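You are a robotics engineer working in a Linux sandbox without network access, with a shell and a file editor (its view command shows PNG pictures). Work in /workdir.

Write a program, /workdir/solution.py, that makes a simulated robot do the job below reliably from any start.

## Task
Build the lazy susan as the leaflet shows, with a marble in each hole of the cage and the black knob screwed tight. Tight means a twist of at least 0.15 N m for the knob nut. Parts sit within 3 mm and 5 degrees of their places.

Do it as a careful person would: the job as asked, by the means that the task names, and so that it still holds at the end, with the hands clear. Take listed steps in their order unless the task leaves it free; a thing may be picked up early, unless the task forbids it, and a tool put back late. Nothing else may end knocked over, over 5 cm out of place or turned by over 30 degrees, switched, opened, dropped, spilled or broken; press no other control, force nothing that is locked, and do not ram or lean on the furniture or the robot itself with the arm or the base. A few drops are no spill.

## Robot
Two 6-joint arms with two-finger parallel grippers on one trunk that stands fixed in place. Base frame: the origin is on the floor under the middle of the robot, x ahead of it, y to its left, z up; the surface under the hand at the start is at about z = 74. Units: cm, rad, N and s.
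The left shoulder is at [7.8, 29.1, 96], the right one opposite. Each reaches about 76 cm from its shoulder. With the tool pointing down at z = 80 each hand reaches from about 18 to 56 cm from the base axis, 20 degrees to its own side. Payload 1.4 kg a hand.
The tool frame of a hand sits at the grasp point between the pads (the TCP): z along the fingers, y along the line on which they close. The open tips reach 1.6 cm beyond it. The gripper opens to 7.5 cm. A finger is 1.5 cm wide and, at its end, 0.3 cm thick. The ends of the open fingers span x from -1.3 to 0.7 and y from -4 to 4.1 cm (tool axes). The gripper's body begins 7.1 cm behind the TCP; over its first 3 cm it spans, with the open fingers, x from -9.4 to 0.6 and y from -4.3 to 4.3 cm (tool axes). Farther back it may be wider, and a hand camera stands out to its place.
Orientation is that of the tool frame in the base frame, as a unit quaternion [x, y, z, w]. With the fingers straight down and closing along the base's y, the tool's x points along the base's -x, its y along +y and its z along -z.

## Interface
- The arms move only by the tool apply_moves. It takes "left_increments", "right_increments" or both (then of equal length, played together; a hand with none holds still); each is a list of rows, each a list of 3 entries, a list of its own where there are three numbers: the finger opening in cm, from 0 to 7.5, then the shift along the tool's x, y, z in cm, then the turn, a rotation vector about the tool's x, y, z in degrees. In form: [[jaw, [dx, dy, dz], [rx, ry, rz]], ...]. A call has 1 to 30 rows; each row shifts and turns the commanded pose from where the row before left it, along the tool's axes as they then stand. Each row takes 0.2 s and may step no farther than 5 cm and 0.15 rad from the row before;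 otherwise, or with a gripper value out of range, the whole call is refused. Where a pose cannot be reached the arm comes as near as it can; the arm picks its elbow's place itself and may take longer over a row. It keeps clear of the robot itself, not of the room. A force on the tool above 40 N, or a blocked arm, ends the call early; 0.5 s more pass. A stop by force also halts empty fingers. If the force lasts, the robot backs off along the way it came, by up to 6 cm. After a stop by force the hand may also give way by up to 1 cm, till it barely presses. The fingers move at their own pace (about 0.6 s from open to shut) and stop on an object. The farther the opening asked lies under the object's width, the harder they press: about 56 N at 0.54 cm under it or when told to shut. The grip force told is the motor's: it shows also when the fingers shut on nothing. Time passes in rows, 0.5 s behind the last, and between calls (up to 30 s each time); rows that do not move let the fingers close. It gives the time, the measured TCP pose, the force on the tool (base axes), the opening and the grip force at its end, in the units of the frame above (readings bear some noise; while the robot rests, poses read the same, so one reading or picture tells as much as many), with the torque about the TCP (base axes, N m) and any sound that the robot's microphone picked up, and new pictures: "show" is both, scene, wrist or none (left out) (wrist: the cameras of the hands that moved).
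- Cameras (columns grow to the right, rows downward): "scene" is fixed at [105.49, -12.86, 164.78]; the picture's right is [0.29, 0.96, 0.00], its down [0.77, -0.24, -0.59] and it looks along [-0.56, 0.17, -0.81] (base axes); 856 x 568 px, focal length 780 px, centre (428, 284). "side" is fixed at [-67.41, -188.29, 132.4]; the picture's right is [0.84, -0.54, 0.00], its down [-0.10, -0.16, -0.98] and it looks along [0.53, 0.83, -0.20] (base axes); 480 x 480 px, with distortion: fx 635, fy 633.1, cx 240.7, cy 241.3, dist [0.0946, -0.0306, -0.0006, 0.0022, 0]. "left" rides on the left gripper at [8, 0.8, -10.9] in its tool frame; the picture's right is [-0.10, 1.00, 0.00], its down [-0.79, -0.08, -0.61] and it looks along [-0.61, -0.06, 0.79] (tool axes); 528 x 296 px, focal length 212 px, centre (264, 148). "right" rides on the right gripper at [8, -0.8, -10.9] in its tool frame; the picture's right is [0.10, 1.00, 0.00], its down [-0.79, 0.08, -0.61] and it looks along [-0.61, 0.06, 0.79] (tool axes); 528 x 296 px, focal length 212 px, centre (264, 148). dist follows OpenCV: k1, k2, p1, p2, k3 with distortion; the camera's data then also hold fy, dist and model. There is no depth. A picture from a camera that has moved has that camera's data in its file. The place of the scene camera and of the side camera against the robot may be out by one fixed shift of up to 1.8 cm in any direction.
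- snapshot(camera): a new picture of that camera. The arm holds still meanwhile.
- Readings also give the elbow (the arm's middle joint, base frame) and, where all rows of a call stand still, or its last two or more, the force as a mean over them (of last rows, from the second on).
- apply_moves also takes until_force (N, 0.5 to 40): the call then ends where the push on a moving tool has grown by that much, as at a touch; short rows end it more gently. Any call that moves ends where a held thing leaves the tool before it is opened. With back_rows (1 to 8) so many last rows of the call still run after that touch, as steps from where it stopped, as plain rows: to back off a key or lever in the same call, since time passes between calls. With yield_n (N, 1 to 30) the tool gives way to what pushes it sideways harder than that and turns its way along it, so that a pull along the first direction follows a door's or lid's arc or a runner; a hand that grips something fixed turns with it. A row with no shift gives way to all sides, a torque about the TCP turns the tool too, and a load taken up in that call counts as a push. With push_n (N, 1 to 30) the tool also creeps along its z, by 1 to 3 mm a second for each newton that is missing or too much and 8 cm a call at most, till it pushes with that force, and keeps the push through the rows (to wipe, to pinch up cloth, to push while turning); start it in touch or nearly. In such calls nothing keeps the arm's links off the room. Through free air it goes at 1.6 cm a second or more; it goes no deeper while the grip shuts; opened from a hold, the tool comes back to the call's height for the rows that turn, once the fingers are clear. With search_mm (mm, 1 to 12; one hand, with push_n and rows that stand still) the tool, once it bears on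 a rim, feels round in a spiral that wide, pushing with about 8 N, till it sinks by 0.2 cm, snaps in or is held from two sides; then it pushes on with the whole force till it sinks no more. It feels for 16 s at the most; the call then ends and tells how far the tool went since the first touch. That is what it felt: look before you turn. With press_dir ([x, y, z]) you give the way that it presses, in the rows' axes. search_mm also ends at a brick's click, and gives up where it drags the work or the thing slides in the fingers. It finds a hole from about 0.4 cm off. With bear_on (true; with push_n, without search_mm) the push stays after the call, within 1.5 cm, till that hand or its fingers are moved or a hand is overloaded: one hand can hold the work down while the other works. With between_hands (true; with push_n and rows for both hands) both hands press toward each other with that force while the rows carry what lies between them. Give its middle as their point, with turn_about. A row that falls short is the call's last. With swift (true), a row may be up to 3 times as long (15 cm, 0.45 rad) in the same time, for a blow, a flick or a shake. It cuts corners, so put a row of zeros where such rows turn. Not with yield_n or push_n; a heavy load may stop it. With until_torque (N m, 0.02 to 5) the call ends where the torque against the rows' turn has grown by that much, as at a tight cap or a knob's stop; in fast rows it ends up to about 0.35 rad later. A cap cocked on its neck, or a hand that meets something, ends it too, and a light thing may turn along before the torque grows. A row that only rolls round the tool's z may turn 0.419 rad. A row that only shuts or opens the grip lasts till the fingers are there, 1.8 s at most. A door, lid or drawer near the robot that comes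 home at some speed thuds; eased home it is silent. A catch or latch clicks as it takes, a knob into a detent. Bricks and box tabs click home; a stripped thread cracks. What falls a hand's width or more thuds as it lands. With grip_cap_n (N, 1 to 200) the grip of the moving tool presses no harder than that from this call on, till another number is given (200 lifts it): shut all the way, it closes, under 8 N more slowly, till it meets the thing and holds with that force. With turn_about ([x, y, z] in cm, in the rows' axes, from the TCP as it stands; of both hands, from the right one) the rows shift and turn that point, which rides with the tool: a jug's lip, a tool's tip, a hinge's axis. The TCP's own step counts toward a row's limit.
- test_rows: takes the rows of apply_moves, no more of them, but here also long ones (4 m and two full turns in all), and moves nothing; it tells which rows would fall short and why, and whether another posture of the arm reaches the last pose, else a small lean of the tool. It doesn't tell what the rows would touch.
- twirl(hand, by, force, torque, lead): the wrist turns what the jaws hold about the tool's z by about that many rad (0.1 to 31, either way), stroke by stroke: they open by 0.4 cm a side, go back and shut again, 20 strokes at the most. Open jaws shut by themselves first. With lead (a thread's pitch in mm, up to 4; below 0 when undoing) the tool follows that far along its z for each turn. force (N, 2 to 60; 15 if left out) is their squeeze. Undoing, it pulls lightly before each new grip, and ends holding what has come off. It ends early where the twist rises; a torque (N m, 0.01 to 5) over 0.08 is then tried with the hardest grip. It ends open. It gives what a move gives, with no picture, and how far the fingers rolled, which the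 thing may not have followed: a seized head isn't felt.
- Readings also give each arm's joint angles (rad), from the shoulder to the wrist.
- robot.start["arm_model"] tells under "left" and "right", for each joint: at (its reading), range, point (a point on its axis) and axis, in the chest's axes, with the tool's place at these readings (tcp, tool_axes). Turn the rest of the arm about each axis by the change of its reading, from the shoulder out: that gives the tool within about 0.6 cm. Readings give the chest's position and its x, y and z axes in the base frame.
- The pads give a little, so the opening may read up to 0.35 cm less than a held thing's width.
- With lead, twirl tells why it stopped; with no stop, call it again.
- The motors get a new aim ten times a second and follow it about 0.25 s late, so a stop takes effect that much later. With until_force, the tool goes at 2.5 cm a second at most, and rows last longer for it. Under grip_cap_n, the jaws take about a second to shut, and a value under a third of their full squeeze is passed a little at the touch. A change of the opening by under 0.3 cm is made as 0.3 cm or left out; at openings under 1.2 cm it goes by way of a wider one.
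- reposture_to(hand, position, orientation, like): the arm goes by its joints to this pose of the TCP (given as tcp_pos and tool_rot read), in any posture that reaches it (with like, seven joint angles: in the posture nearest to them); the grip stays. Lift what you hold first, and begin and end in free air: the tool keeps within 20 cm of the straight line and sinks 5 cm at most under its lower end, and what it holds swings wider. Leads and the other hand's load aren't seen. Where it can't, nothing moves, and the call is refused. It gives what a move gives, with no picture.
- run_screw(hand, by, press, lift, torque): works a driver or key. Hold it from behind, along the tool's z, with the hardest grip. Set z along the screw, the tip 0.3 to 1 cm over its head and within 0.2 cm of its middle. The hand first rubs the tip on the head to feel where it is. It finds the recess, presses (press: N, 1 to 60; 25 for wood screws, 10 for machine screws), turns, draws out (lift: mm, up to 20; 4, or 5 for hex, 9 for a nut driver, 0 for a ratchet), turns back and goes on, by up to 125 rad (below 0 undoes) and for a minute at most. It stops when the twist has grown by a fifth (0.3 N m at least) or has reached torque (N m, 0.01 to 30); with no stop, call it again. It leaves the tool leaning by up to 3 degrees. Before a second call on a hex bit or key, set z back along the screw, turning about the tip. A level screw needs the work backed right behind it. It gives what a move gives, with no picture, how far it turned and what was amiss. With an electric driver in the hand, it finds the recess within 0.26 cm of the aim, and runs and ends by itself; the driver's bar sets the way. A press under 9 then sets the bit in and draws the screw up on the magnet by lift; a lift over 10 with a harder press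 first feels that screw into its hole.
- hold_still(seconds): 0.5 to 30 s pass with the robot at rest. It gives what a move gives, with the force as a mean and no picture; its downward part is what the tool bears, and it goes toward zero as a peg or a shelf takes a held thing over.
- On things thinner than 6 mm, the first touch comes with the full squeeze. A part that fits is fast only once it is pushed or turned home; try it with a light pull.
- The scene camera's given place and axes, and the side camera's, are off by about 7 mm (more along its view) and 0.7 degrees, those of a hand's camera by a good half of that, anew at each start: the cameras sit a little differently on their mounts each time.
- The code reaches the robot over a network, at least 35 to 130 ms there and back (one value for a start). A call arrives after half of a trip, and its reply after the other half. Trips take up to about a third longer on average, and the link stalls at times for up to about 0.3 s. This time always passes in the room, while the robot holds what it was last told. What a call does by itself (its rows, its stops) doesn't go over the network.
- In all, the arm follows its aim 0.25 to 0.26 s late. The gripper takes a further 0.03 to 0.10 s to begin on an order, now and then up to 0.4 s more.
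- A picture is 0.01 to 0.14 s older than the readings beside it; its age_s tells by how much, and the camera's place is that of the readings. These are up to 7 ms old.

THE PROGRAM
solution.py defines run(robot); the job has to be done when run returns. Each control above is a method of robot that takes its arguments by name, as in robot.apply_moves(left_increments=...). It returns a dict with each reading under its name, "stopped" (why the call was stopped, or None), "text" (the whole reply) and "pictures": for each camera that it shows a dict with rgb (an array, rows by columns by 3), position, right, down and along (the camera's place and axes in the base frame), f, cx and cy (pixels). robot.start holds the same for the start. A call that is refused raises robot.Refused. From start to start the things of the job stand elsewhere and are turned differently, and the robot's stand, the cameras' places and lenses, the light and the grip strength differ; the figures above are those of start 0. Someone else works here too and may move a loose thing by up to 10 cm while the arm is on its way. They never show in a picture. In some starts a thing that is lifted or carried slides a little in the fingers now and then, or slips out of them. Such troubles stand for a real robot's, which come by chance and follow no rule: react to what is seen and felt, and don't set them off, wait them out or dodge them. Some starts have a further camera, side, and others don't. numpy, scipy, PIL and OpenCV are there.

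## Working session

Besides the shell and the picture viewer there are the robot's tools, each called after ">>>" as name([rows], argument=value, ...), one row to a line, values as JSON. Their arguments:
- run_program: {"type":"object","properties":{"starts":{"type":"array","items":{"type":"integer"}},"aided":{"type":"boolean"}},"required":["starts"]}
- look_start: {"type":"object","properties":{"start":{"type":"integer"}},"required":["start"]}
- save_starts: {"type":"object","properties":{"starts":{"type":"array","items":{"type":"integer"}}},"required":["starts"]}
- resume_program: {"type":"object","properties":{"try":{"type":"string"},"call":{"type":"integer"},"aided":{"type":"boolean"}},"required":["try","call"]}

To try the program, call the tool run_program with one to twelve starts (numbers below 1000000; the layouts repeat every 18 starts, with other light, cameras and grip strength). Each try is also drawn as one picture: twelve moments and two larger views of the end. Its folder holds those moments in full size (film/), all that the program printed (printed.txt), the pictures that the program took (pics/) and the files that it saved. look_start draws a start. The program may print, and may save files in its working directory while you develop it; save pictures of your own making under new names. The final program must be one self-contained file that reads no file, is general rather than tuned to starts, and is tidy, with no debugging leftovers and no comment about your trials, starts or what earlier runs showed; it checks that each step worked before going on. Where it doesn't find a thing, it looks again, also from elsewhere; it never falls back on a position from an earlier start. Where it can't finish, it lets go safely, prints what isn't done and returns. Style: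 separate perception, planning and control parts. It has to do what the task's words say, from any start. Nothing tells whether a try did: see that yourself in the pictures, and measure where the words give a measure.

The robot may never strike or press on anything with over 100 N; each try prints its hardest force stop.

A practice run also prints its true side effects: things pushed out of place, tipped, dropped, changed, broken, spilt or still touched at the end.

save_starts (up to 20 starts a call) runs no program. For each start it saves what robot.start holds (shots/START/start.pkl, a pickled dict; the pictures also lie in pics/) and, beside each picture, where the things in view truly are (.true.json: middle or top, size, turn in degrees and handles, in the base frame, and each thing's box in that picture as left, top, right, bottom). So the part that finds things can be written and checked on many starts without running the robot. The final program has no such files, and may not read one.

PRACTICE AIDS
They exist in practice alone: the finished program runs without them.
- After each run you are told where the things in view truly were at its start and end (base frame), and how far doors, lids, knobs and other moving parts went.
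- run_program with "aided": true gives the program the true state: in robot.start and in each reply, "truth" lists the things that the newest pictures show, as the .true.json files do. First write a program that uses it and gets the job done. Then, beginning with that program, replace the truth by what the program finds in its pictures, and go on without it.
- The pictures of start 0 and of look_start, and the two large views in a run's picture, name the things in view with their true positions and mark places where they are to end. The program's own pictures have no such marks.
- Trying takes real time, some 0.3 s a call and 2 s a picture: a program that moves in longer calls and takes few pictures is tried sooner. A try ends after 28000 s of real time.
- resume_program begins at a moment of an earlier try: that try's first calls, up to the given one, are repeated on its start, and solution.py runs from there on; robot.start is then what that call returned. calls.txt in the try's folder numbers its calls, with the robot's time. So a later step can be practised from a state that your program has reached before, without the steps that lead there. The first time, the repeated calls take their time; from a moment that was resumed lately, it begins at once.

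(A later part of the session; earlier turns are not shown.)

```bash
cd /workdir && cat x_true.py && cat s.sh && awk '$2>="c400"' runs/034_start4028/say.txt | awk '{t=$1+0} t>640' | cut -c1-220 | head -70
```

```text
# ---- log the true miss while probing
_probe = Job.probe
def probe(s, hand, rim, offset):
    h = _probe(s, hand, rim, offset)
    if hand.load.shape in (TOP, CAGE):
        rep = s.hands[0].robot.apply_moves(**{hand.side + '_increments': [[hand.opening, [0, 0, 0], [0, 0, 0]]]}, show='both')
        T = {t['name']: t for t in rep.get('truth', [])}; me, b = T.get(_NAMES[hand.load.shape.name]), T.get('turntable base') or T.get('marble cage')
        P = hand.pose @ hand.load.pose
        say('TRUE', hand.load.shape.name, 'off', np.array(offset), 'h %.2f' % h, 'believed', P[:3, 3] - s.stack.pose[:3, 3], 'lean %.1f' % (lean_of(P) / DEG), 'true', me and b and np.array(me['centre']) - b['centre'], me and me['tilt'], 'stackerr', b and s.stack.pose[:3, 3] - b['centre'])
    return h
Job.probe = probe
_steps0 = Job.steps
Job.steps = lambda s: _steps0(s)[:5]
#!/bin/bash
# s.sh run from to [width] : log lines of calls from..to
f=$(ls -d /workdir/runs/$1* | head -1)/say.txt
awk -v a=$2 -v b=$3 '{c=substr($2,2)+0; if (c>=a && c<=b) print}' $f | grep -v 'EXTRA\|LOOK' | sed -E 's/ +/ /g; s/\[ /[/g; s/ \]/]/g; s/<(attempt|repeat|fill_cage|add_marble|run|add)//g; s/^ ?[0-9.]+ //' | cut -c1-${4:-170}
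 665.8 c400  . l look<look<grasp n 1 p [53.24 14.43 81.11] yt -18 7 lag [-0.18  0.01  0.19] F [-2.1  0.7  2.2] Tz -0.04 w 6.5 
 665.8 c400 LOOK 84 left grasp<pick_up<fetch
 665.8 c400 FIT 84 recognise top [54.14 14.01 74.58] sup 0.90 sd [0.01 0.   0.01] err [ 1.63  0.22 -0.14] tilt 0/0.2  0.0s
 667.0 c401  . l creep<settle<grasp n 3 p [53.6  14.16 80.68] yt -18 7 lag [-0.13 -0.05  0.18] F [0.8 0.1 1.5] Tz -0.02 w 6.5 
 668.4 c402  . l advance<grasp<pick_up n 4 p [53.68 14.12 79.98] yt -18 7 lag [-0.15 -0.07  0.28] F [-7.   2.2  1.7] Tz -0.01 w 6.5 
 669.8 c403  . l advance<grasp<pick_up n 4 p [53.87 14.09 79.2 ] yt -18 8 lag [-0.07 -0.09  0.29] F [-0.9  0.2  3.4] Tz -0.01 w 6.5 
 671.2 c404  . l advance<grasp<pick_up n 4 p [53.86 14.11 78.4 ] yt -18 7 lag [-0.14 -0.06  0.29] F [-0.1  0.   1.8] Tz 0.0 w 6.5 
 672.4 c405  . l advance<grasp<pick_up n 3 p [53.86 14.09 77.81] yt -18 7 lag [-0.23 -0.05  0.27] F [-7.   2.9  1.6] Tz -0.03 w 6.5 
 673.8 c406  . l shut<grasp<pick_up n 3 p [53.9  14.1  77.77] yt -18 7 lag [-0.19 -0.04  0.23] F [ 9.7 -3.2  4.6] Tz 0.0 w 4.32 
 675.6 c407  . l move<pick_up<fetch n 6 p [54.02 14.17 79.18] yt -18 7 lag [-0.07  0.03 -0.86] F [ 2.2 -1.4 -7.4] Tz 0.0 w 4.32 
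 679.3 c408  . l travel<line_up<thread n 15 p [30.2  -2.52 88.95] yt -54 6 lag [-0.08  0.12 -0.52] F [-0.4  2.3 -5.9] Tz -0.07 w 4.32 
 680.1 c409  . r look<look<line_up n 1 p [ 26.83 -35.92  97.14] yt 55 22 lag [ 0.06 -0.25 -0.1 ] F [ 0.   1.  -0.6] Tz 0.0 w 7.5 
 680.1 c409 LOOK 85 right line_up<thread<attempt
 680.1 c409 FIT 85 find_again stack [30.3  -3.61 74.24] sup 0.63 sd [0.03 0.11 0.08] err [ 1.79 -0.89  0.24] tilt 0/1.0  0.1s
 681.1 c410  . l move<line_up<thread n 2 p [29.97 -3.61 88.88] yt -55 7 lag [-0.06  0.19 -0.24] F [-4.5  6.9 -4.3] Tz -0.04 w 4.32 
 681.9 c411  . l look<look<line_up n 1 p [29.97 -3.61 88.88] yt -55 7 lag [-0.06  0.19 -0.24] F [-4.4  7.5 -4.7] Tz -0.06 w 4.32 
 681.9 c411 LOOK 86 left line_up<thread<attempt
 681.9 c411 FIT 86 measure_load top [30.07 -3.82 85.75] sup 0.95 sd [0.   0.01 0.01] err [ 1.58 -0.11 -0.06] tilt 0/0.5 moved [ 0.01 -0.01 -0.06] [-0.02 -0.22  0.01] 0.1s
 683.2 c412  . l creep<settle<thread n 3 p [29.95 -3.73 88.06] yt -55 6 lag [-0.11  0.17 -0.22] F [-3.7  7.1 -4.9] Tz -0.07 w 4.32 
 684.4 c413  . l advance<thread<attempt n 3 p [29.92 -3.83 87.74] yt -55 6 lag [-0.15  0.05 -0.04] F [-1.1 -0.3 -0.6] Tz -0.08 w 4.32 
 685.6 c414  . l advance<thread<attempt n 3 p [30.01 -3.75 87.34] yt -55 6 lag [-0.07  0.05  0.06] F [ 0.3  0.4 -1.4] Tz -0.09 w 4.32 
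 686.8 c415  . l advance<thread<attempt n 3 p [30.01 -3.72 86.73] yt -55 6 lag [-0.04  0.05 -0.05] F [ 0.2  1.1 -0.3] Tz -0.01 w 4.32 
 688.0 c416  . l advance<thread<attempt n 3 p [30.06 -3.78 86.37] yt -55 6 lag [ 0.05 -0.03  0.09] F [-0.4  0.9  1.2] Tz -0.01 w 4.24 
 689.2 c417  . l advance<thread<attempt n 3 p [29.94 -3.57 85.75] yt -55 6 lag [ 0.    0.14 -0.03] F [ 0.   2.1 -1. ] Tz 0.01 w 4.24 
 690.4 c418  . l advance<thread<attempt n 3 p [29.87 -3.6  85.26] yt -55 6 lag [-0.07  0.19 -0.02] F [-1.8  1.2 -1. ] Tz -0.05 w 4.24 
 691.4 c419  . l advance<thread<attempt n 2 p [29.92 -3.55 85.04] yt -55 6 lag [-0.06  0.31 -0.1 ] F [-2.9  4.3 -3.1] Tz -0.01 w 4.24 
 692.4 c420  . l creep<settle<probe n 2 p [29.87 -3.6  85.05] yt -55 6 lag [-0.12  0.42 -0.1 ] F [ 2.   0.3 -2.1] Tz 0.0 w 4.24 
 693.4 c421  . l creep<settle<probe n 2 p [29.87 -3.61 85.  ] yt -55 5 lag [-0.19  0.53 -0.14] F [-3.2  7.1 -3.8] Tz 0.0 w 4.24 
 694.4 c422  . l creep<settle<probe n 2 p [29.89 -3.62 85.  ] yt -55 6 lag [-0.23  0.65 -0.18] F [-1.3  4.2 -1.9] Tz 0.01 w 4.24 
 695.4 c423  . l creep<settle<probe n 2 p [29.88 -3.65 85.05] yt -55 5 lag [-0.28  0.72 -0.17] F [-4.7 10.  -4.3] Tz 0.0 w 4.24 
 696.4 c424  . l creep<settle<probe n 2 p [29.9  -3.66 85.04] yt -55 5 lag [-0.32  0.81 -0.18] F [-6.1  9.9 -3.8] Tz 0.02 w 4.24 
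 697.4 c425  . l settle<probe<probe n 2 p [29.91 -3.59 84.77] yt -55 6 lag [-0.34  0.9  -0.45] F [ 4.  -5.9 -2.7] Tz 0.0 w 4.24 
 698.4 c426  . l creep<settle<probe n 2 p [29.88 -3.63 84.94] yt -55 6 lag [-0.38  0.97 -0.53] F [ 4.3 -5.6 -4.4] Tz 0.0 w 4.24 
 699.4 c427  . l creep<advance<probe n 2 p [29.9  -3.61 84.91] yt -55 6 lag [-0.39  1.05 -0.36] F [ 3.3 -4.8 -3. ] Tz 0.02 w 4.24 
 700.3 c428  . l creep<advance<probe n 2 p [29.92 -3.61 84.83] yt -55 6 lag [-0.39  1.13 -0.24] F [-5.3  8.  -4.2] Tz 0.01 w 4.24 
 701.3 c429  . l creep<advance<probe n 2 p [29.89 -3.65 84.76] yt -55 6 lag [-0.42  1.16 -0.11] F [-6.   8.7 -2.3] Tz 0.04 w 4.24 
 702.3 c430  . l creep<advance<probe n 2 p [29.89 -3.62 84.67] yt -55 5 lag [-0.45  1.25 -0.  ] F [-5.   9.2 -1. ] Tz -0.01 w 4.24 
 703.3 c431  . l creep<advance<probe n 2 p [29.87 -3.66 84.63] yt -55 5 lag [-0.5   1.31  0.16] F [-5.  10.7  1.3] Tz 0.06 w 4.24 
 704.3 c432  . l creep<advance<probe n 2 p [29.91 -3.62 84.57] yt -55 5 lag [-0.51  1.43  0.3 ] F [-3.7  8.7  4.8] Tz 0.06 w 4.24 
 705.3 c433  . l creep<advance<probe n 2 p [30.15 -3.6  84.3 ] yt -55 5 lag [-0.31  1.56  0.22] F [-3.2  9.6  4.4] Tz 0.02 w 4.24 
 706.3 c434  . l advance<probe<probe n 2 p [30.17 -3.45 84.18] yt -55 5 lag [-0.15  1.76  0.36] F [ 3.6 -2.5 10.4] Tz -0.01 w 4.24 
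 707.1 c435  . l probe<thread<attempt n 1 p [30.16 -3.45 84.18] yt -55 5 lag [-0.15  1.76  0.36] F [ 3.9 -2.4 10.3] Tz -0.01 w 4.24 
 707.1 c435 TRUE top off [0. 0. 0.] h 7.03 believed [0.36 0.35 7.03] lean 2.6 true [ 0.2 -0.4  4. ] 12 stackerr [ 1.41 -1.04 -4.79]
 708.3 c436  . l creep<lift_off<thread n 3 p [30.14 -3.45 84.35] yt -55 6 lag [-0.14  1.71 -0.27] F [ 5.7 -3.9 -0.7] Tz 0.03 w 4.24 
 709.3 c437  . l settle<probe<probe n 2 p [30.12 -3.67 84.59] yt -55 6 lag [ 0.03  1.7  -0.63] F [ 0.5  2.9 -7.9] Tz 0.05 w 4.24 
 710.3 c438  . l creep<settle<probe n 2 p [29.9  -3.79 85.  ] yt -55 7 lag [-0.    1.59 -0.62] F [ 4.9 -2.6 -5.6] Tz 0.03 w 4.24 
 711.3 c439  . l creep<settle<probe n 2 p [29.83 -3.78 85.08] yt -55 7 lag [-0.11  1.49 -0.58] F [ 5.6 -4.6 -4.6] Tz -0.01 w 4.24 
 712.3 c440  . l creep<settle<probe n 2 p [29.88 -3.75 85.08] yt -55 7 lag [-0.16  1.4  -0.54] F [ 4.4 -3.6 -3.8] Tz 0.03 w 4.24 
 713.3 c441  . l creep<settle<probe n 2 p [29.9  -3.79 85.2 ] yt -55 7 lag [-0.2   1.26 -0.38] F [-1.3  2.8 -4.6] Tz 0.04 w 4.24 
 714.3 c442  . l creep<settle<probe n 2 p [29.92 -3.74 85.1 ] yt -55 7 lag [-0.25  1.18 -0.33] F [ 4.1 -5.  -3.8] Tz -0.03 w 4.24 
 715.2 c443  . l creep<settle<probe n 2 p [29.97 -3.71 85.07] yt -55 7 lag [-0.24  1.11 -0.31] F [ 3.8 -4.6 -3. ] Tz -0.05 w 4.24 
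 716.2 c444  . l creep<advance<probe n 2 p [30.02 -3.65 85.  ] yt -55 7 lag [-0.19  1.12 -0.18] F [ 0.  -0.2 -1.8] Tz 0.0 w 4.24 
 717.2 c445  . l creep<advance<probe n 2 p [29.92 -3.69 84.89] yt -55 7 lag [-0.27  1.08 -0.09] F [ 1.6 -0.6 -0.7] Tz -0.03 w 4.24 
 718.2 c446  . l creep<advance<probe n 2 p [29.99 -3.66 84.68] yt -55 7 lag [-0.23  1.07 -0.1 ] F [-5.4  8.4 -2. ] Tz -0.01 w 4.24 
 719.2 c447  . l creep<advance<probe n 2 p [29.97 -3.69 84.64] yt -54 7 lag [-0.25  1.04  0.05] F [-4.5  8.2  1.8] Tz -0.03 w 4.24 
 720.2 c448  . l creep<advance<probe n 2 p [29.96 -3.67 84.61] yt -54 7 lag [-0.27  1.03  0.22] F [-2.6  5.8  4.5] Tz -0.03 w 4.24 
 721.2 c449  . l creep<advance<probe n 2 p [30.01 -3.63 84.55] yt -54 7 lag [-0.24  1.06  0.36] F [-5.   7.   6.6] Tz -0.04 w 4.24 
 722.2 c450  . l creep<advance<probe n 2 p [29.99 -3.66 84.52] yt -54 6 lag [-0.25  1.04  0.53] F [-4.1  7.1  9. ] Tz 0.01 w 4.24 
 723.2 c451  . l creep<advance<probe n 2 p [30.2  -3.52 84.21] yt -54 6 lag [-0.05  1.2   0.41] F [1.5 2.  7.4] Tz 0.02 w 4.24 
 724.2 c452  . l advance<probe<probe n 2 p [30.16 -3.52 84.15] yt -55 6 lag [0.06 1.31 0.6 ] F [ 5.1 -1.4 12.9] Tz -0.01 w 4.24 
 725.0 c453  . l probe<thread<attempt n 1 p [30.16 -3.51 84.15] yt -55 6 lag [0.06 1.32 0.6 ] F [ 4.6 -0.8 13.8] Tz -0.03 w 4.24 
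 725.0 c453 TRUE top off [-0. -0.  0.] h 7.01 believed [0.29 0.16 7.01] lean 1.6 true [ 0.3 -0.4  4. ] 11 stackerr [ 1.41 -0.94 -4.79]
 726.2 c454  . l creep<lift_off<thread n 3 p [30.16 -3.54 84.31] yt -55 6 lag [ 0.09  1.25 -0.12] F [ 5.3 -2.6  1.8] Tz 0.01 w 4.24 
 727.4 c455  . l creep<settle<probe n 3 p [30.1  -3.73 84.59] yt -55 7 lag [ 0.07  1.16 -0.49] F [ 5.9 -4.2 -3.9] Tz -0.01 w 4.24 
 728.4 c456  . l creep<settle<probe n 2 p [29.89 -3.79 84.97] yt -55 8 lag [-0.14  1.02 -0.5 ] F [ 6.7 -5.9 -4.7] Tz 0.0 w 4.24 
 729.4 c457  . l settle<probe<probe n 2 p [29.93 -3.83 85.3 ] yt -55 8 lag [-0.29  0.88 -0.24] F [-4.5  8.3 -4.3] Tz -0.06 w 4.24 
 730.4 c458  . l creep<settle<probe n 2 p [30.03 -3.77 85.19] yt -55 7 lag [-0.39  0.76 -0.12] F [-4.8  7.5 -1.4] Tz -0.03 w 4.24 
 731.3 c459  . l creep<settle<probe n 2 p [30.2  -3.66 84.97] yt -54 7 lag [-0.32  0.77 -0.21] F [-6.1  8.8 -3.6] Tz -0.01 w 4.24 
 732.3 c460  . l creep<settle<probe n 2 p [30.19 -3.65 84.91] yt -54 7 lag [-0.28  0.77 -0.34] F [ 0.7 -1.  -2. ] Tz 0.0 w 4.24 
 733.3 c461  . l creep<settle<probe n 2 p [30.19 -3.63 84.9 ] yt -54 7 lag [-0.23  0.77 -0.47] F [ 3.3 -4.3 -2.9] Tz -0.08 w 4.24 
```

```bash
cd /workdir && sed -n 620,1060p solution.py
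```

```text
    return (right & shown).sum(1) > 0.6 * shown.sum(1)


def match(view, shape, pose, shifts, blur, blockers=()):
    """How well the picture shows the shape at each of these small shifts of a pose (-1 to 1)."""
    outline, _, normals = view.edges(shape, pose, 2 * blur + 1, blockers)
    if len(normals) < 6:
        return np.zeros(len(shifts))
    signed, members = outline.tones.any(1), np.bincount(outline.groups)
    tones = np.where(signed[:, None], outline.tones, BRIGHTER)
    scores = []
    for chunk in np.array_split(shifts, len(shifts) // 2000 + 1):
        points = outline.points + chunk[:, None]
        steps = np.einsum("knac,nc->kna", view.gradient(blur)[view.cells(view.project(points))], tones)
        across, along = (steps * normals).sum(-1), (steps * normals[:, ::-1] * [1, -1]).sum(-1)
        strength = np.where(signed, across, abs(across)) - abs(along)
        weights = view.shows(points, shape.silhouette) / np.sqrt(members[outline.groups])
        whole = np.maximum(weights.sum(1), 0.55 * np.sqrt(members).sum())
        scores.append((weights * strength / (abs(strength) + 0.12)).sum(1) / whole)
    return np.concatenate(scores)


def grid(*spans):
    """All sums of steps along the given (direction, reach, step) spans."""
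    shifts = np.zeros((1, 3))
    for direction, reach, step in spans:
        count = np.round(reach / step)
        line = np.arange(-count, count + 1)[:, None] * step * np.asarray(direction)
        shifts = (shifts[:, None] + line).reshape(-1, 3)
    return shifts


def refine(view, shape, pose, prior, covariance, blockers=(), reaches=(3, 2, 1.5, 1.5)):
    """Pulls a pose onto the picture's edges, weighed against a prior pose with this covariance."""
    known, slack = np.linalg.inv(covariance), shape.facets / view.pixel_size(pose[:3, 3])
    for reach in np.add(reaches, slack):
        outline, pixels, normals = view.edges(shape, pose, 2.5, blockers)
        shown = view.shows(outline.points, shape.silhouette)
        outline, pixels, normals = subset(outline, shown), pixels[shown], normals[shown]
        if len(pixels) < 8:
            return Thing(shape, prior, covariance)
        misses, contrasts = view.find_edges(pixels, normals, outline.tones, reach)
        local = (outline.points - view.eye) @ view.camera[:3, :3]
        by_point = np.c_[normals, -(normals * local[:, :2]).sum(1) / local[:, 2]] @ view.camera[:3, :3].T
        by_point *= view.focal / local[:, 2:]
        # Each feature's edge may also lie a little inward or outward as a whole.
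        members = np.eye(outline.groups.max() + 1)[outline.groups]
        slope = np.c_[by_point, np.cross(outline.points - pose[:3, 3], by_point), members]
        held = np.eye(slope.shape[1]) / 0.2 ** 2
        held[:6, :6] = known
        pull = np.r_[known @ difference(prior, pose), np.zeros(members.shape[1])]
        trust, left = contrasts ** 2 / (contrasts ** 2 + 0.08 ** 2) / (0.4 + slack) ** 2, misses
        for width in (reach, 0.5 * reach, 0.3 * reach + 0.5 * slack):
            weighted = slope.T * trust / (1 + (left / width) ** 2)
            normal = weighted @ slope + held
            step = np.linalg.solve(normal, weighted @ misses + pull)
            left = misses - slope @ step
        pose = moved(pose, step[:3], step[3:6])
    shares = 1 / np.sqrt(members.sum(0))[outline.groups]
    support = np.average((abs(left) < 0.8 + slack) * np.minimum(contrasts / 0.08, 1), weights=shares)
    return Thing(shape, pose, np.linalg.inv(normal)[:6, :6], support)


def locate(view, shape, prior, covariance, blockers=()):
    """Looks for a shape wherever the prior's covariance lets it be, and fits it there."""
    middle = apply(prior, [0, 0, shape.height / 2])
    size, sight = view.pixel_size(middle), unit(middle - view.eye)
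    variances, directions = np.linalg.eigh(covariance[:3, :3])
    spans, blur = [], 1.0 if shape.radius < 15 * size or variances[2] < (4 * size) ** 2 else 2.0
    for sigma, direction in zip(np.sqrt(variances), directions.T):
        in_picture = np.linalg.norm(np.cross(direction, sight)) + shape.radius / (size * view.focal)
        spans.append((direction, 3 * sigma, max(1.5 * blur * size / min(in_picture, 1.0), sigma / 6)))
    shifts = grid(*spans)
    distances = np.einsum("ka,ab,kb->k", shifts, np.linalg.inv(covariance[:3, :3]), shifts)
    shifts, distances = shifts[distances < 10], distances[distances < 10]
    scores = match(view, shape, prior, shifts, blur, blockers) - 0.005 * distances
    start = moved(prior, shifts[scores.argmax()])
    return refine(view, shape, start, prior, covariance, blockers, (2 + 1.5 * blur, 3, 2, 1.5, 1.5))


def recognise(view, thing, blockers=()):
    """The thing where the picture shows it, near where it was believed to be; None if it isn't there.

    Its colour has to be right too, unless it is large in the picture and nearly all its edges fit.
    """
    shape, pose = thing.shape, thing.pose
    covariance = thing.covariance + view.doubt_at(pose[:3, 3])
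    round_shape = shape.centred()
    if len(round_shape.features) < len(shape.features) and covariance[5, 5] > (3 * DEG) ** 2:
        rough = locate(view, round_shape, pose, covariance, blockers).pose
        spins = [upright(0, angle) for angle in np.arange(-30, 30, 2) * DEG]
        spin = max(spins, key=lambda s: match(view, shape, rough @ s, np.zeros((1, 3)), 1.0, blockers)[0])
        fit = refine(view, shape, rough @ spin, pose @ spin, covariance, blockers)
    else:
        fit = locate(view, shape, pose, covariance, blockers)
    if fit.support > 0.92 and shape.radius > 12 * view.pixel_size(fit.pose[:3, 3]):
        return fit
    return fit if fit.support > shape.proof and (not shape.paint or painted(view, shape, fit.pose)[0]) else None


def scan(view, shape, place, reach, rise=0.5, blockers=()):
    """Things of this shape within `reach` of a place and about `rise` of its height, likeliest first."""
    cell, round_shape, hits = 6.0, shape.centred(), []
    for centre in place + grid((ALONG_X, reach, cell), (ALONG_Y, reach, cell)):
        pixel, size = view.project(centre), view.pixel_size(centre)
        drop = view.eye[2] - centre[2]
        if (pixel < -20).any() or (pixel > view.size + 20).any() or apart(centre, view.eye) > 2.2 * drop:
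            continue
        blur = 1.0 if shape.radius < 15 * size else 2.0
        step, depth = 1.5 * blur * size, rise + np.sqrt(view.doubt_at(centre)[2, 2])
        sight = (view.eye - centre) / drop
        shifts = grid((ALONG_X, cell / 2, step), (ALONG_Y, cell / 2, step), (sight, depth, step * drop / shape.radius))
        if shape.paint:
            shifts = shifts[painted(view, shape, upright(centre), shifts)]
        for spin in shape.spins if len(shifts) else ():
            scores = match(view, round_shape, upright(centre, spin), shifts, blur, blockers)
            hits += [(scores[k], centre + shifts[k], spin) for k in np.flatnonzero(scores > 0.2)]
    tried, found = {spin: [] for spin in shape.spins}, []
    for _, spot, spin in sorted(hits, key=lambda hit: -hit[0]):
        if len(tried[spin]) < shape.tries and all(apart(spot, other) > 1.6 * shape.radius for other in tried[spin]):
            tried[spin].append(spot)
            guess = Thing(shape, upright(spot, spin), spread(0.3, rise, shape.wobble, 30 * DEG))
            found.append(recognise(view, guess, blockers))
    return sorted(filter(None, found), key=lambda thing: -thing.support)


def find_again(view, thing, reach=12.0, blockers=(), wanted=lambda thing: True):
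    """The thing where it was believed to be, or else the nearest like it within reach; None if there is none."""
    found = recognise(view, thing, blockers)
    if found and wanted(found):
        return found
    others = filter(wanted, scan(view, thing.shape, thing.pose[:3, 3], reach, blockers=blockers))
    return min(others, key=lambda other: apart(other.pose[:3, 3], thing.pose[:3, 3]) - 50 * other.support, default=None)


def agreed(views, thing):
    """A thing where the sight lines to its fits in several views meet, with the mean of their support."""
    shape, covariance = thing.shape, spread(0.4, 0.5, thing.shape.wobble, 8 * DEG)
    fits = [locate(view, shape, thing.pose, covariance) for view in views]
    middles = np.array([apply(fit.pose, shape.grip.height * UP) for fit in fits])
    sights = unit(middles - [view.eye for view in views])
    weights = [(fit.support + 0.01) ** 4 * (np.eye(3) - 0.98 * np.outer(s, s)) for fit, s in zip(fits, sights)]
    middle = np.linalg.solve(sum(weights), np.einsum("kab,kb->a", weights, middles))
    best = np.argmax([fit.support for fit in fits])
    return Thing(shape, moved(fits[best].pose, middle - middles[best]), spread(0.25, 0.25, shape.wobble, 5 * DEG),
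                 np.mean([fit.support for fit in fits]))


def stands_out(views, thing):
    """Whether a lying bush's grey stops at its ends, unlike the shade along a tray's wall; other things pass."""
    if thing.shape not in TOPPLED[BUSH]:
        return True
    band = apply(thing.pose, grid((ALONG_X, 2.2, 0.2), (ALONG_Y, 0.3, 0.3)) + 1.35 * UP)
    beyond = apply(thing.pose, [[side * x, 0, 0.8] for side in (-1, 1) for x in (3.5, 3.8, 4.1)])
    return np.mean([np.median(view.colours(band)[0]) - view.colours(beyond)[0].mean() for view in views]) > 0.45


def find_stance(views, part, place):
    """The part near a place, standing or toppled as the views best agree on; None if they don't show it."""
    sightings = [thing for view in views for shape in stances(part) for thing in scan(view, shape, place, 3, 0.8)[:4]]
    things = [agreed(views, sighting) for sighting in sightings]
    likely = [thing for thing in things if thing.support > 0.6 and stands_out(views, thing)]
    return max(likely, key=lambda thing: thing.support + 0.06 * (thing.shape is part), default=None)


def on_table(pose):
    """The level pose on the table right under this one."""
    return upright(np.r_[pose[:2, 3], TABLE_Z], heading(pose[:3, 0]))


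def at_rest(thing, across=0.2):
    """What to expect of a thing that was just seen, given that it stands level."""
    up = np.sqrt(thing.covariance[2, 2] + 0.1 ** 2)
    return thing._replace(pose=levelled(thing.pose), covariance=spread(across, up, 0.3 * DEG, 5 * DEG))


def measure_mount(picture, opening, mount):
    """The camera's pose in the frame of the fingers, from where it shows them; None if they aren't clear."""
    outward = lever(-mount[:3, 3])
    covariance = outward @ spread(0.3, 0.3, 0.3 * DEG, 0.3 * DEG) @ outward.T
    fit = locate(View(picture, mount, None), Fingers(opening), np.eye(4), covariance)
    return inverse(fit.pose) @ mount if fit.support > 0.6 else None


def measure_load(view, load):
    """Where a held part lies now, in the tool frame; None if it doesn't show between the fingers."""
    outward = lever(load.pose[:3, 3] - [0, 0, 0.8])
    ahead, pivot, slacks = (0.1, 0.1, (0.3, 1)) if load.shape is MARBLE else (0.3, 2.5, (0.3, 1, 3))
    fits = []
    for slack in slacks:
        in_grip = np.diag(np.square([ahead * slack, 0.05, 0.3 * slack, 0.7 * DEG, pivot * slack * DEG, 0.7 * DEG]))
        covariance = turned_covariance(outward @ in_grip @ outward.T, view.tool[:3, :3])
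        fits.append(locate(view, load.shape, view.tool @ load.pose, covariance))
    fit = fits[np.argmax([fit.support - 0.08 * k for k, fit in enumerate(fits)])]
    return fit._replace(pose=inverse(view.tool) @ fit.pose) if fit.support > 0.45 else None


def filled_holes(view, stack, before):
    """The cage's holes that hold a marble; one that the picture doesn't show stays as it was before."""
    filled = []
    for hole in HOLES:
        seat = stack.pose @ make_pose([*hole, SEATS[MARBLE]])
        points = apply(seat, MARBLE.paint.radius * circle(ALONG_X, ALONG_Y, 1, 0.5)[0] + MARBLE.paint.z * UP)
        shown = view.shows(points, dark=True) & ~view.hides(points, [stack._replace(shape=assembly([BUSH]))], 0.3)
        blue = view.colours(points)[0] > MARBLE.paint.blueness[0]
        if blue[shown].mean() > 0.6 if shown.mean() > 0.4 else hole in before:
            filled.append(hole)
    return filled
# ---------------------------------------------------------------- planning

CRUISE_Z = TABLE_Z + BOLT_TIP + 1.8
# From an arm's foot: as far as it picks things up, and as far as it works from straight above.
FARTHEST, FARTHEST_WORK = 68.0, 44.5
# What comes lowest when a hand slants: the corner of the gripper's body, or the camera.
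HAND_ENDS = [[-9.4, 0, -7.1], [9.5, 0, -10.5]]

# Views for learning an arm's errors: yaw from the bearing, tilt, side lean (degrees), aim to the side, distance.
CALIBRATION_VIEWS = [(0, 15, 0, 0, 33), (40, 10, 0, 0, 31), (30, 15, 0, -0.5, 31), (15, 15, 20, 0, 30),
                     (0, 35, 0, 0, 31), (-15, 15, -20, 0, 30), (-30, 15, 0, 0.5, 31), (-65, 0, 0, 0, 27),
                     (0, 0, 0, 0, 25)]
# Where to look for a bare place, from the middle of the table's near part.
SITE_VIEWS = [(0, -12, 0), (0, 12, 0), (-8, 0, 0)]
# Two rounds of views over the table: bearing (degrees), distance from the arm's foot, tilt (degrees).
SURVEY_ROUNDS = [[(-28, 23, 0), (-22, 39, 4), (25, 39, 4), (32, 23, 0)],
                 [(45, 32, 5), (0, 46, 15), (-50, 34, 5), (0, 20, -10)]]


def lowest(tool, opening, load=None):
    """The height of the lowest point of the fingers and of what they hold."""
    points = apply(tool, np.concatenate(Fingers(opening).corners))
    if load:
        rim = load.shape.radius * circle(ALONG_X, ALONG_Y, 1, 1)[0]
        points = np.r_[points, apply(tool @ load.pose, rim)]
    return points[:, 2].min()


def backed(tool, distance):
    return tool @ make_pose([0, 0, -distance])


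def gripping(thing, axes):
    """The tool pose with these axes that grips a thing."""
    grip = thing.shape.grip
    tool = make_pose(apply(thing.pose, grip.height * UP) - axes @ [-0.05, 0, grip.depth], axes)
    too_low = thing.pose[2, 3] + grip.floor - lowest(tool, grip.opening)
    return backed(tool, max(too_low, 0) / -axes[2, 2])


def surface_points(things):
    """Points on the upper rims of the things' solids."""
    rims = [apply(thing.pose, solid.outer * circle(ALONG_X, ALONG_Y, solid.outer, 0.5)[0] + solid.high * UP)
            for thing in things for solid in thing.shape.solids]
    return np.concatenate([np.zeros((0, 3)), *rims])


def collides(tool, opening, points, margin):
    """Whether any of the points lies within a margin beside the fingers, the gripper's body or its camera."""
    x, y, z = apply(inverse(tool), points).T
    front = np.interp(z, [-4.4, 0.7, 1.6], [-4.6, -1.2, -0.3])
    thickness = np.interp(z, [-6, -4, -1.4, 1.6], [3.6, 1.8, 0.7, 0.3])
    beside = abs(y) - opening / 2
    finger = (z < 1.6) & (x > front - margin) & (x < 0.7 + margin) & (beside > -margin) & (beside < thickness + margin)
    body = (z < margin - 7.1) & (x > -9.4 - margin) & (x < 0.7 + margin) & (abs(y) < 4.5 + margin)
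    camera = np.linalg.norm([x - 8, y, z + 10.9], axis=0) < 3 + margin
    return (finger | body | camera).any()


def finger_clutter(view, tool, thing):
    """How much of the way that the fingertips close along is crossed by sharp edges, such as a tray's wall."""
    shape = thing.shape
    way = np.linspace(shape.radius + 0.2, shape.grip.opening / 2 + 0.6, 12)
    points = apply(tool, [[x, side * y, z] for side in (-1, 1) for z, front in ((1.5, -0.7), (0.8, -1.3), (0, -1.9))
                          for x in np.linspace(front, 0.9, 9) for y in way])
    drum = thing._replace(shape=Shape("", [Solid(0, shape.radius, 0, shape.height)], []))
    edges = view.clutter(points, sharp_only=True) * ~view.hides(points, [drum], 0.3)
    return edges.reshape(-1, len(way)).max(1).mean()


def crowding(model, tool, opening, points):
    """A cost for how near a tool pose comes to the points and to the robot's own body."""
    margins = ((0.1, 1.0), (0.5, 0.1), (1.0, 0.03))
    return (sum(weight * collides(tool, opening, points, margin) for margin, weight in margins)
            + sum(0.3 * (not model.clears_body(backed(tool, distance))) for distance in (0, 9.5)))


def repetition(tool, failed_yaws):
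    """A cost for coming at a thing the way that has failed before."""
    return sum(0.5 * np.cos(yaw_of(tool) - yaw) ** 8 for yaw in failed_yaws)


def plan_grasp(model, thing, obstacles=(), view=None, failed_yaws=()):
    """The tool pose for gripping a thing that is within reach and clearest of what lies around; else None."""
    bearing, points, options = model.bearing(thing.pose[:3, 3]), surface_points(obstacles), []
    small = thing.shape in (MARBLE, WASHER, KNOB)
    for swing in np.arange(-105, 106, 15) * DEG if small else np.array([-15, 0, 15]) * DEG:
        for tilt in np.arange(0, 49, 4) * DEG:
            sideways = thing.shape is MARBLE and tilt < 17 * DEG
            tool = gripping(thing, tool_axes(bearing, tilt, swing) if sideways else tool_axes(bearing + swing, tilt))
            if model.reaches(raised(tool, 2.5)):
                cost = 0.06 * abs(swing) + 0.15 * tilt + 0.2 * tilt * abs(swing)
                cost += crowding(model, tool, thing.shape.grip.opening, points) + repetition(tool, failed_yaws)
                options.append((cost + (0.6 * finger_clutter(view, tool, thing) if view and small else 0), tool))
                break
    return min(options, key=lambda option: option[0])[1] if options else None


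def cheapest_slanted(model, options, floor):
    """Of (cost, tool pose) pairs, the cheapest pose in reach whose body and camera keep well over the floor."""
    for _, tool in sorted(options, key=lambda option: option[0]):
        way = [raised(tool, 2.5)] + [backed(tool, distance) for distance in (0, 2.5, 5, 7)]
        if apply(tool, HAND_ENDS)[:, 2].min() > floor + 1.5 and all(
                model.clears_body(moved(pose, -1.5 * ALONG_X)) and model.reaches(pose, 1.0) for pose in way):
            return tool
    return None


def top_toward(thing, direction):
    """The direction of that top end of a toppled part which points the most this way."""
    return max(thing.shape.tops @ thing.pose[:3, :3].T, key=lambda top: top @ direction)


def plan_slanted_grasp(model, thing, obstacles, failed_yaws):
    """A grasp across a toppled part that comes from its top's side as far as it can, so as to stand it up."""
    points, options = surface_points(obstacles), []
    for yaw in model.bearing(thing.pose[:3, 3]) + np.arange(-108, 109, 6) * DEG:
        for tilt in np.arange(-32, 49, 8) * DEG:
            tool = gripping(thing, tool_axes(yaw, tilt))
            top = top_toward(thing, -tool[:3, 2])
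            # The closing fingers turn a long part square to them.
            skew = abs(top @ tool[:3, 1])
            if skew < (0.8 if len(thing.shape.tops) > 1 else 0.3):
                cost = max(top @ tool[:3, 2], -0.6) + skew + 0.1 * abs(tilt) + repetition(tool, failed_yaws)
                options.append((cost + crowding(model, tool, thing.shape.grip.opening, points), tool))
    return cheapest_slanted(model, options, thing.pose[2, 3])


def plan_set_down(model, load, deck, obstacles):
    """The tool pose that stands a toppled load on a deck round the bolt, or else lays it there to be stood next."""
    top, outward, points, options = top_toward(load, -UP), model.outward(deck), surface_points(obstacles), []
    middle, standing = apply(load.pose, load.shape.grip.height * UP), np.arctan2(-top[0], -top[2])
    for tilt in standing + np.array([0, -90, 90]) * DEG:
        height = Toppled.MIDDLE if tilt == standing else load.shape.part.radius
        for yaw in model.bearing(deck) + np.arange(-90, 91, 15) * DEG:
            axes = tool_axes(yaw, tilt)
            for way in circle(ALONG_X, ALONG_Y, 1, 1)[0]:
                tool = make_pose(deck + 6.2 * way + height * UP - axes @ middle, axes)
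                cost = 0.2 * axes[:, 2] @ way - axes @ top @ (2 * UP + 0.3 * (way - outward))
                cost -= 0.3 * way @ outward * (tilt != standing)
                options.append((cost + crowding(model, tool, load.shape.grip.opening, points), tool))
    return cheapest_slanted(model, options, TABLE_Z + 1)


def carrying(load, target, yaw):
    """The tool pose, of about this yaw, that brings a held part to the target pose."""
    spin = yaw - yaw_of(target @ inverse(load.pose))
    return target @ upright(0, spin) @ inverse(load.pose)


def in_reach(model, pose):
    """The pose, drawn toward the arm's foot or pushed off the robot's body as far as it takes to get there."""
    outward = model.outward(pose[:3, 3])
    way = -outward if model.clears_body(pose) else unit(outward + ALONG_X)
    shifted = (moved(pose, k * way) for k in range(13))
    return next((p for p in shifted if model.clears_body(p) and model.reaches(p, 0.7)), pose)


def glide(start, goal):
    """Poses along a straight line, turning about the vertical the way that doesn't wind the wrist up."""
    spin = yaw_of(goal) - yaw_of(start)
    rest = difference(moved(goal, 0, -spin * UP), start)
    count = int(max(np.linalg.norm(rest[:3]) / 3.0, abs(spin) / 0.13, np.linalg.norm(rest[3:]) / 0.13)) + 1
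    return [moved(moved(start, f * rest[:3], f * rest[3:]), 0, f * spin * UP) for f in np.arange(1, count + 1) / count]


def route(model, start, goal, opening, load, height):
    """Poses that go up to a clear height, across and down to the goal."""
    def clear(pose):
        return in_reach(model, raised(pose, max(height - lowest(pose, opening, load), 0)))

    first, last = clear(start), clear(goal)
    return glide(start, first) + [clear(pose) for pose in glide(first, last)] + glide(last, goal)


def viewpoint(model, target, swing, tilt, lean, aside, distance):
    """A tool pose from which the camera shows the target above the fingers; None if there is none in reach."""
    for k in (0, 1, -1, 2, -2, 3, -3, 4):
        axes = tool_axes(model.bearing(target) + swing * DEG, (tilt + 6 * k) * DEG) @ rotation([lean * DEG, 0, 0])
        eye = target - (distance + 2 * max(k, 0)) * axes @ model.mount[:3, :3] @ unit(np.array([aside, -0.25, 1]))
        tool = make_pose(eye - axes @ model.mount[:3, 3], axes)
        if lowest(tool, 7.5) > CRUISE_Z and model.clears_body(tool) and model.reaches(tool):
            return tool
    return None


def survey_poses(model, views):
    poses = [make_pose(model.foot * [1, 1, 0] + rotation(bearing * DEG * UP) @ [distance, 0, TABLE_Z + 21],
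                       tool_axes(bearing * DEG, tilt * DEG)) for bearing, distance, tilt in views]
    return [pose for pose in poses if model.clears_body(pose) and model.reaches(pose, 0.5)]


def rest_pose(model, centre):
    """A pose out of the other hand's way, from which the camera shows the place of the work."""
    place = np.array([27.0, centre[1] + 33 * np.sign(model.foot[1]), TABLE_Z + 23])
    yaw = model.bearing(place) + np.clip(heading(centre - place) - model.bearing(place), -70 * DEG, 70 * DEG)
    return make_pose(place, tool_axes(yaw, 22 * DEG))


def choose_site(views, base, feet):
    """A bare place on the table for the base, where both hands reach it from straight above."""
    spots = grid((ALONG_X, 14, 0.25), (ALONG_Y, 14, 0.25))
    radii = np.linalg.norm(spots, axis=1)
    weights = np.interp(radii, [10.3, 10.4, 14], [0.05, 0.004, 0])

    def cost(site):
        points = site + spots
        shown = np.array([view.shows(points, dark=True) & ~view.hides(points, [base], 1.2) for view in views])
        clutter = (0.01 + (shown * [view.clutter(points) for view in views]).sum(0)) / (0.1 + shown.sum(0))
        clutter *= apart(points.T, base.pose[:3, 3]) > 11
        distances = np.array([apart(site, foot) for foot in feet])
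        return weights @ clutter + 0.1 * (np.maximum(distances - 39, 0) ** 2).sum()

    middle = np.mean(feet, 0) * [1, 1, 0] + [29, 0, TABLE_Z]
    sites = middle + grid((ALONG_X, 5, 1), (ALONG_Y, 12, 1.5))
    return min((site for site in sites if max(apart(site, foot) for foot in feet) < FARTHEST_WORK - 1), key=cost)


# ---------------------------------------------------------------- control

TOUCH_N = 10.0
STIFFNESS = 30.0  # N for each cm that the command lies beyond a touch
OUT_OF_REACH = "out of reach"


def askew(turn):
    """Whether a turn that is missing matters to a round part."""
    return np.linalg.norm(turn * [1, 1, 0.4]) > 1.3 * DEG


class Mishap(Exception):
    """A step went wrong in a way that another attempt may mend."""
```

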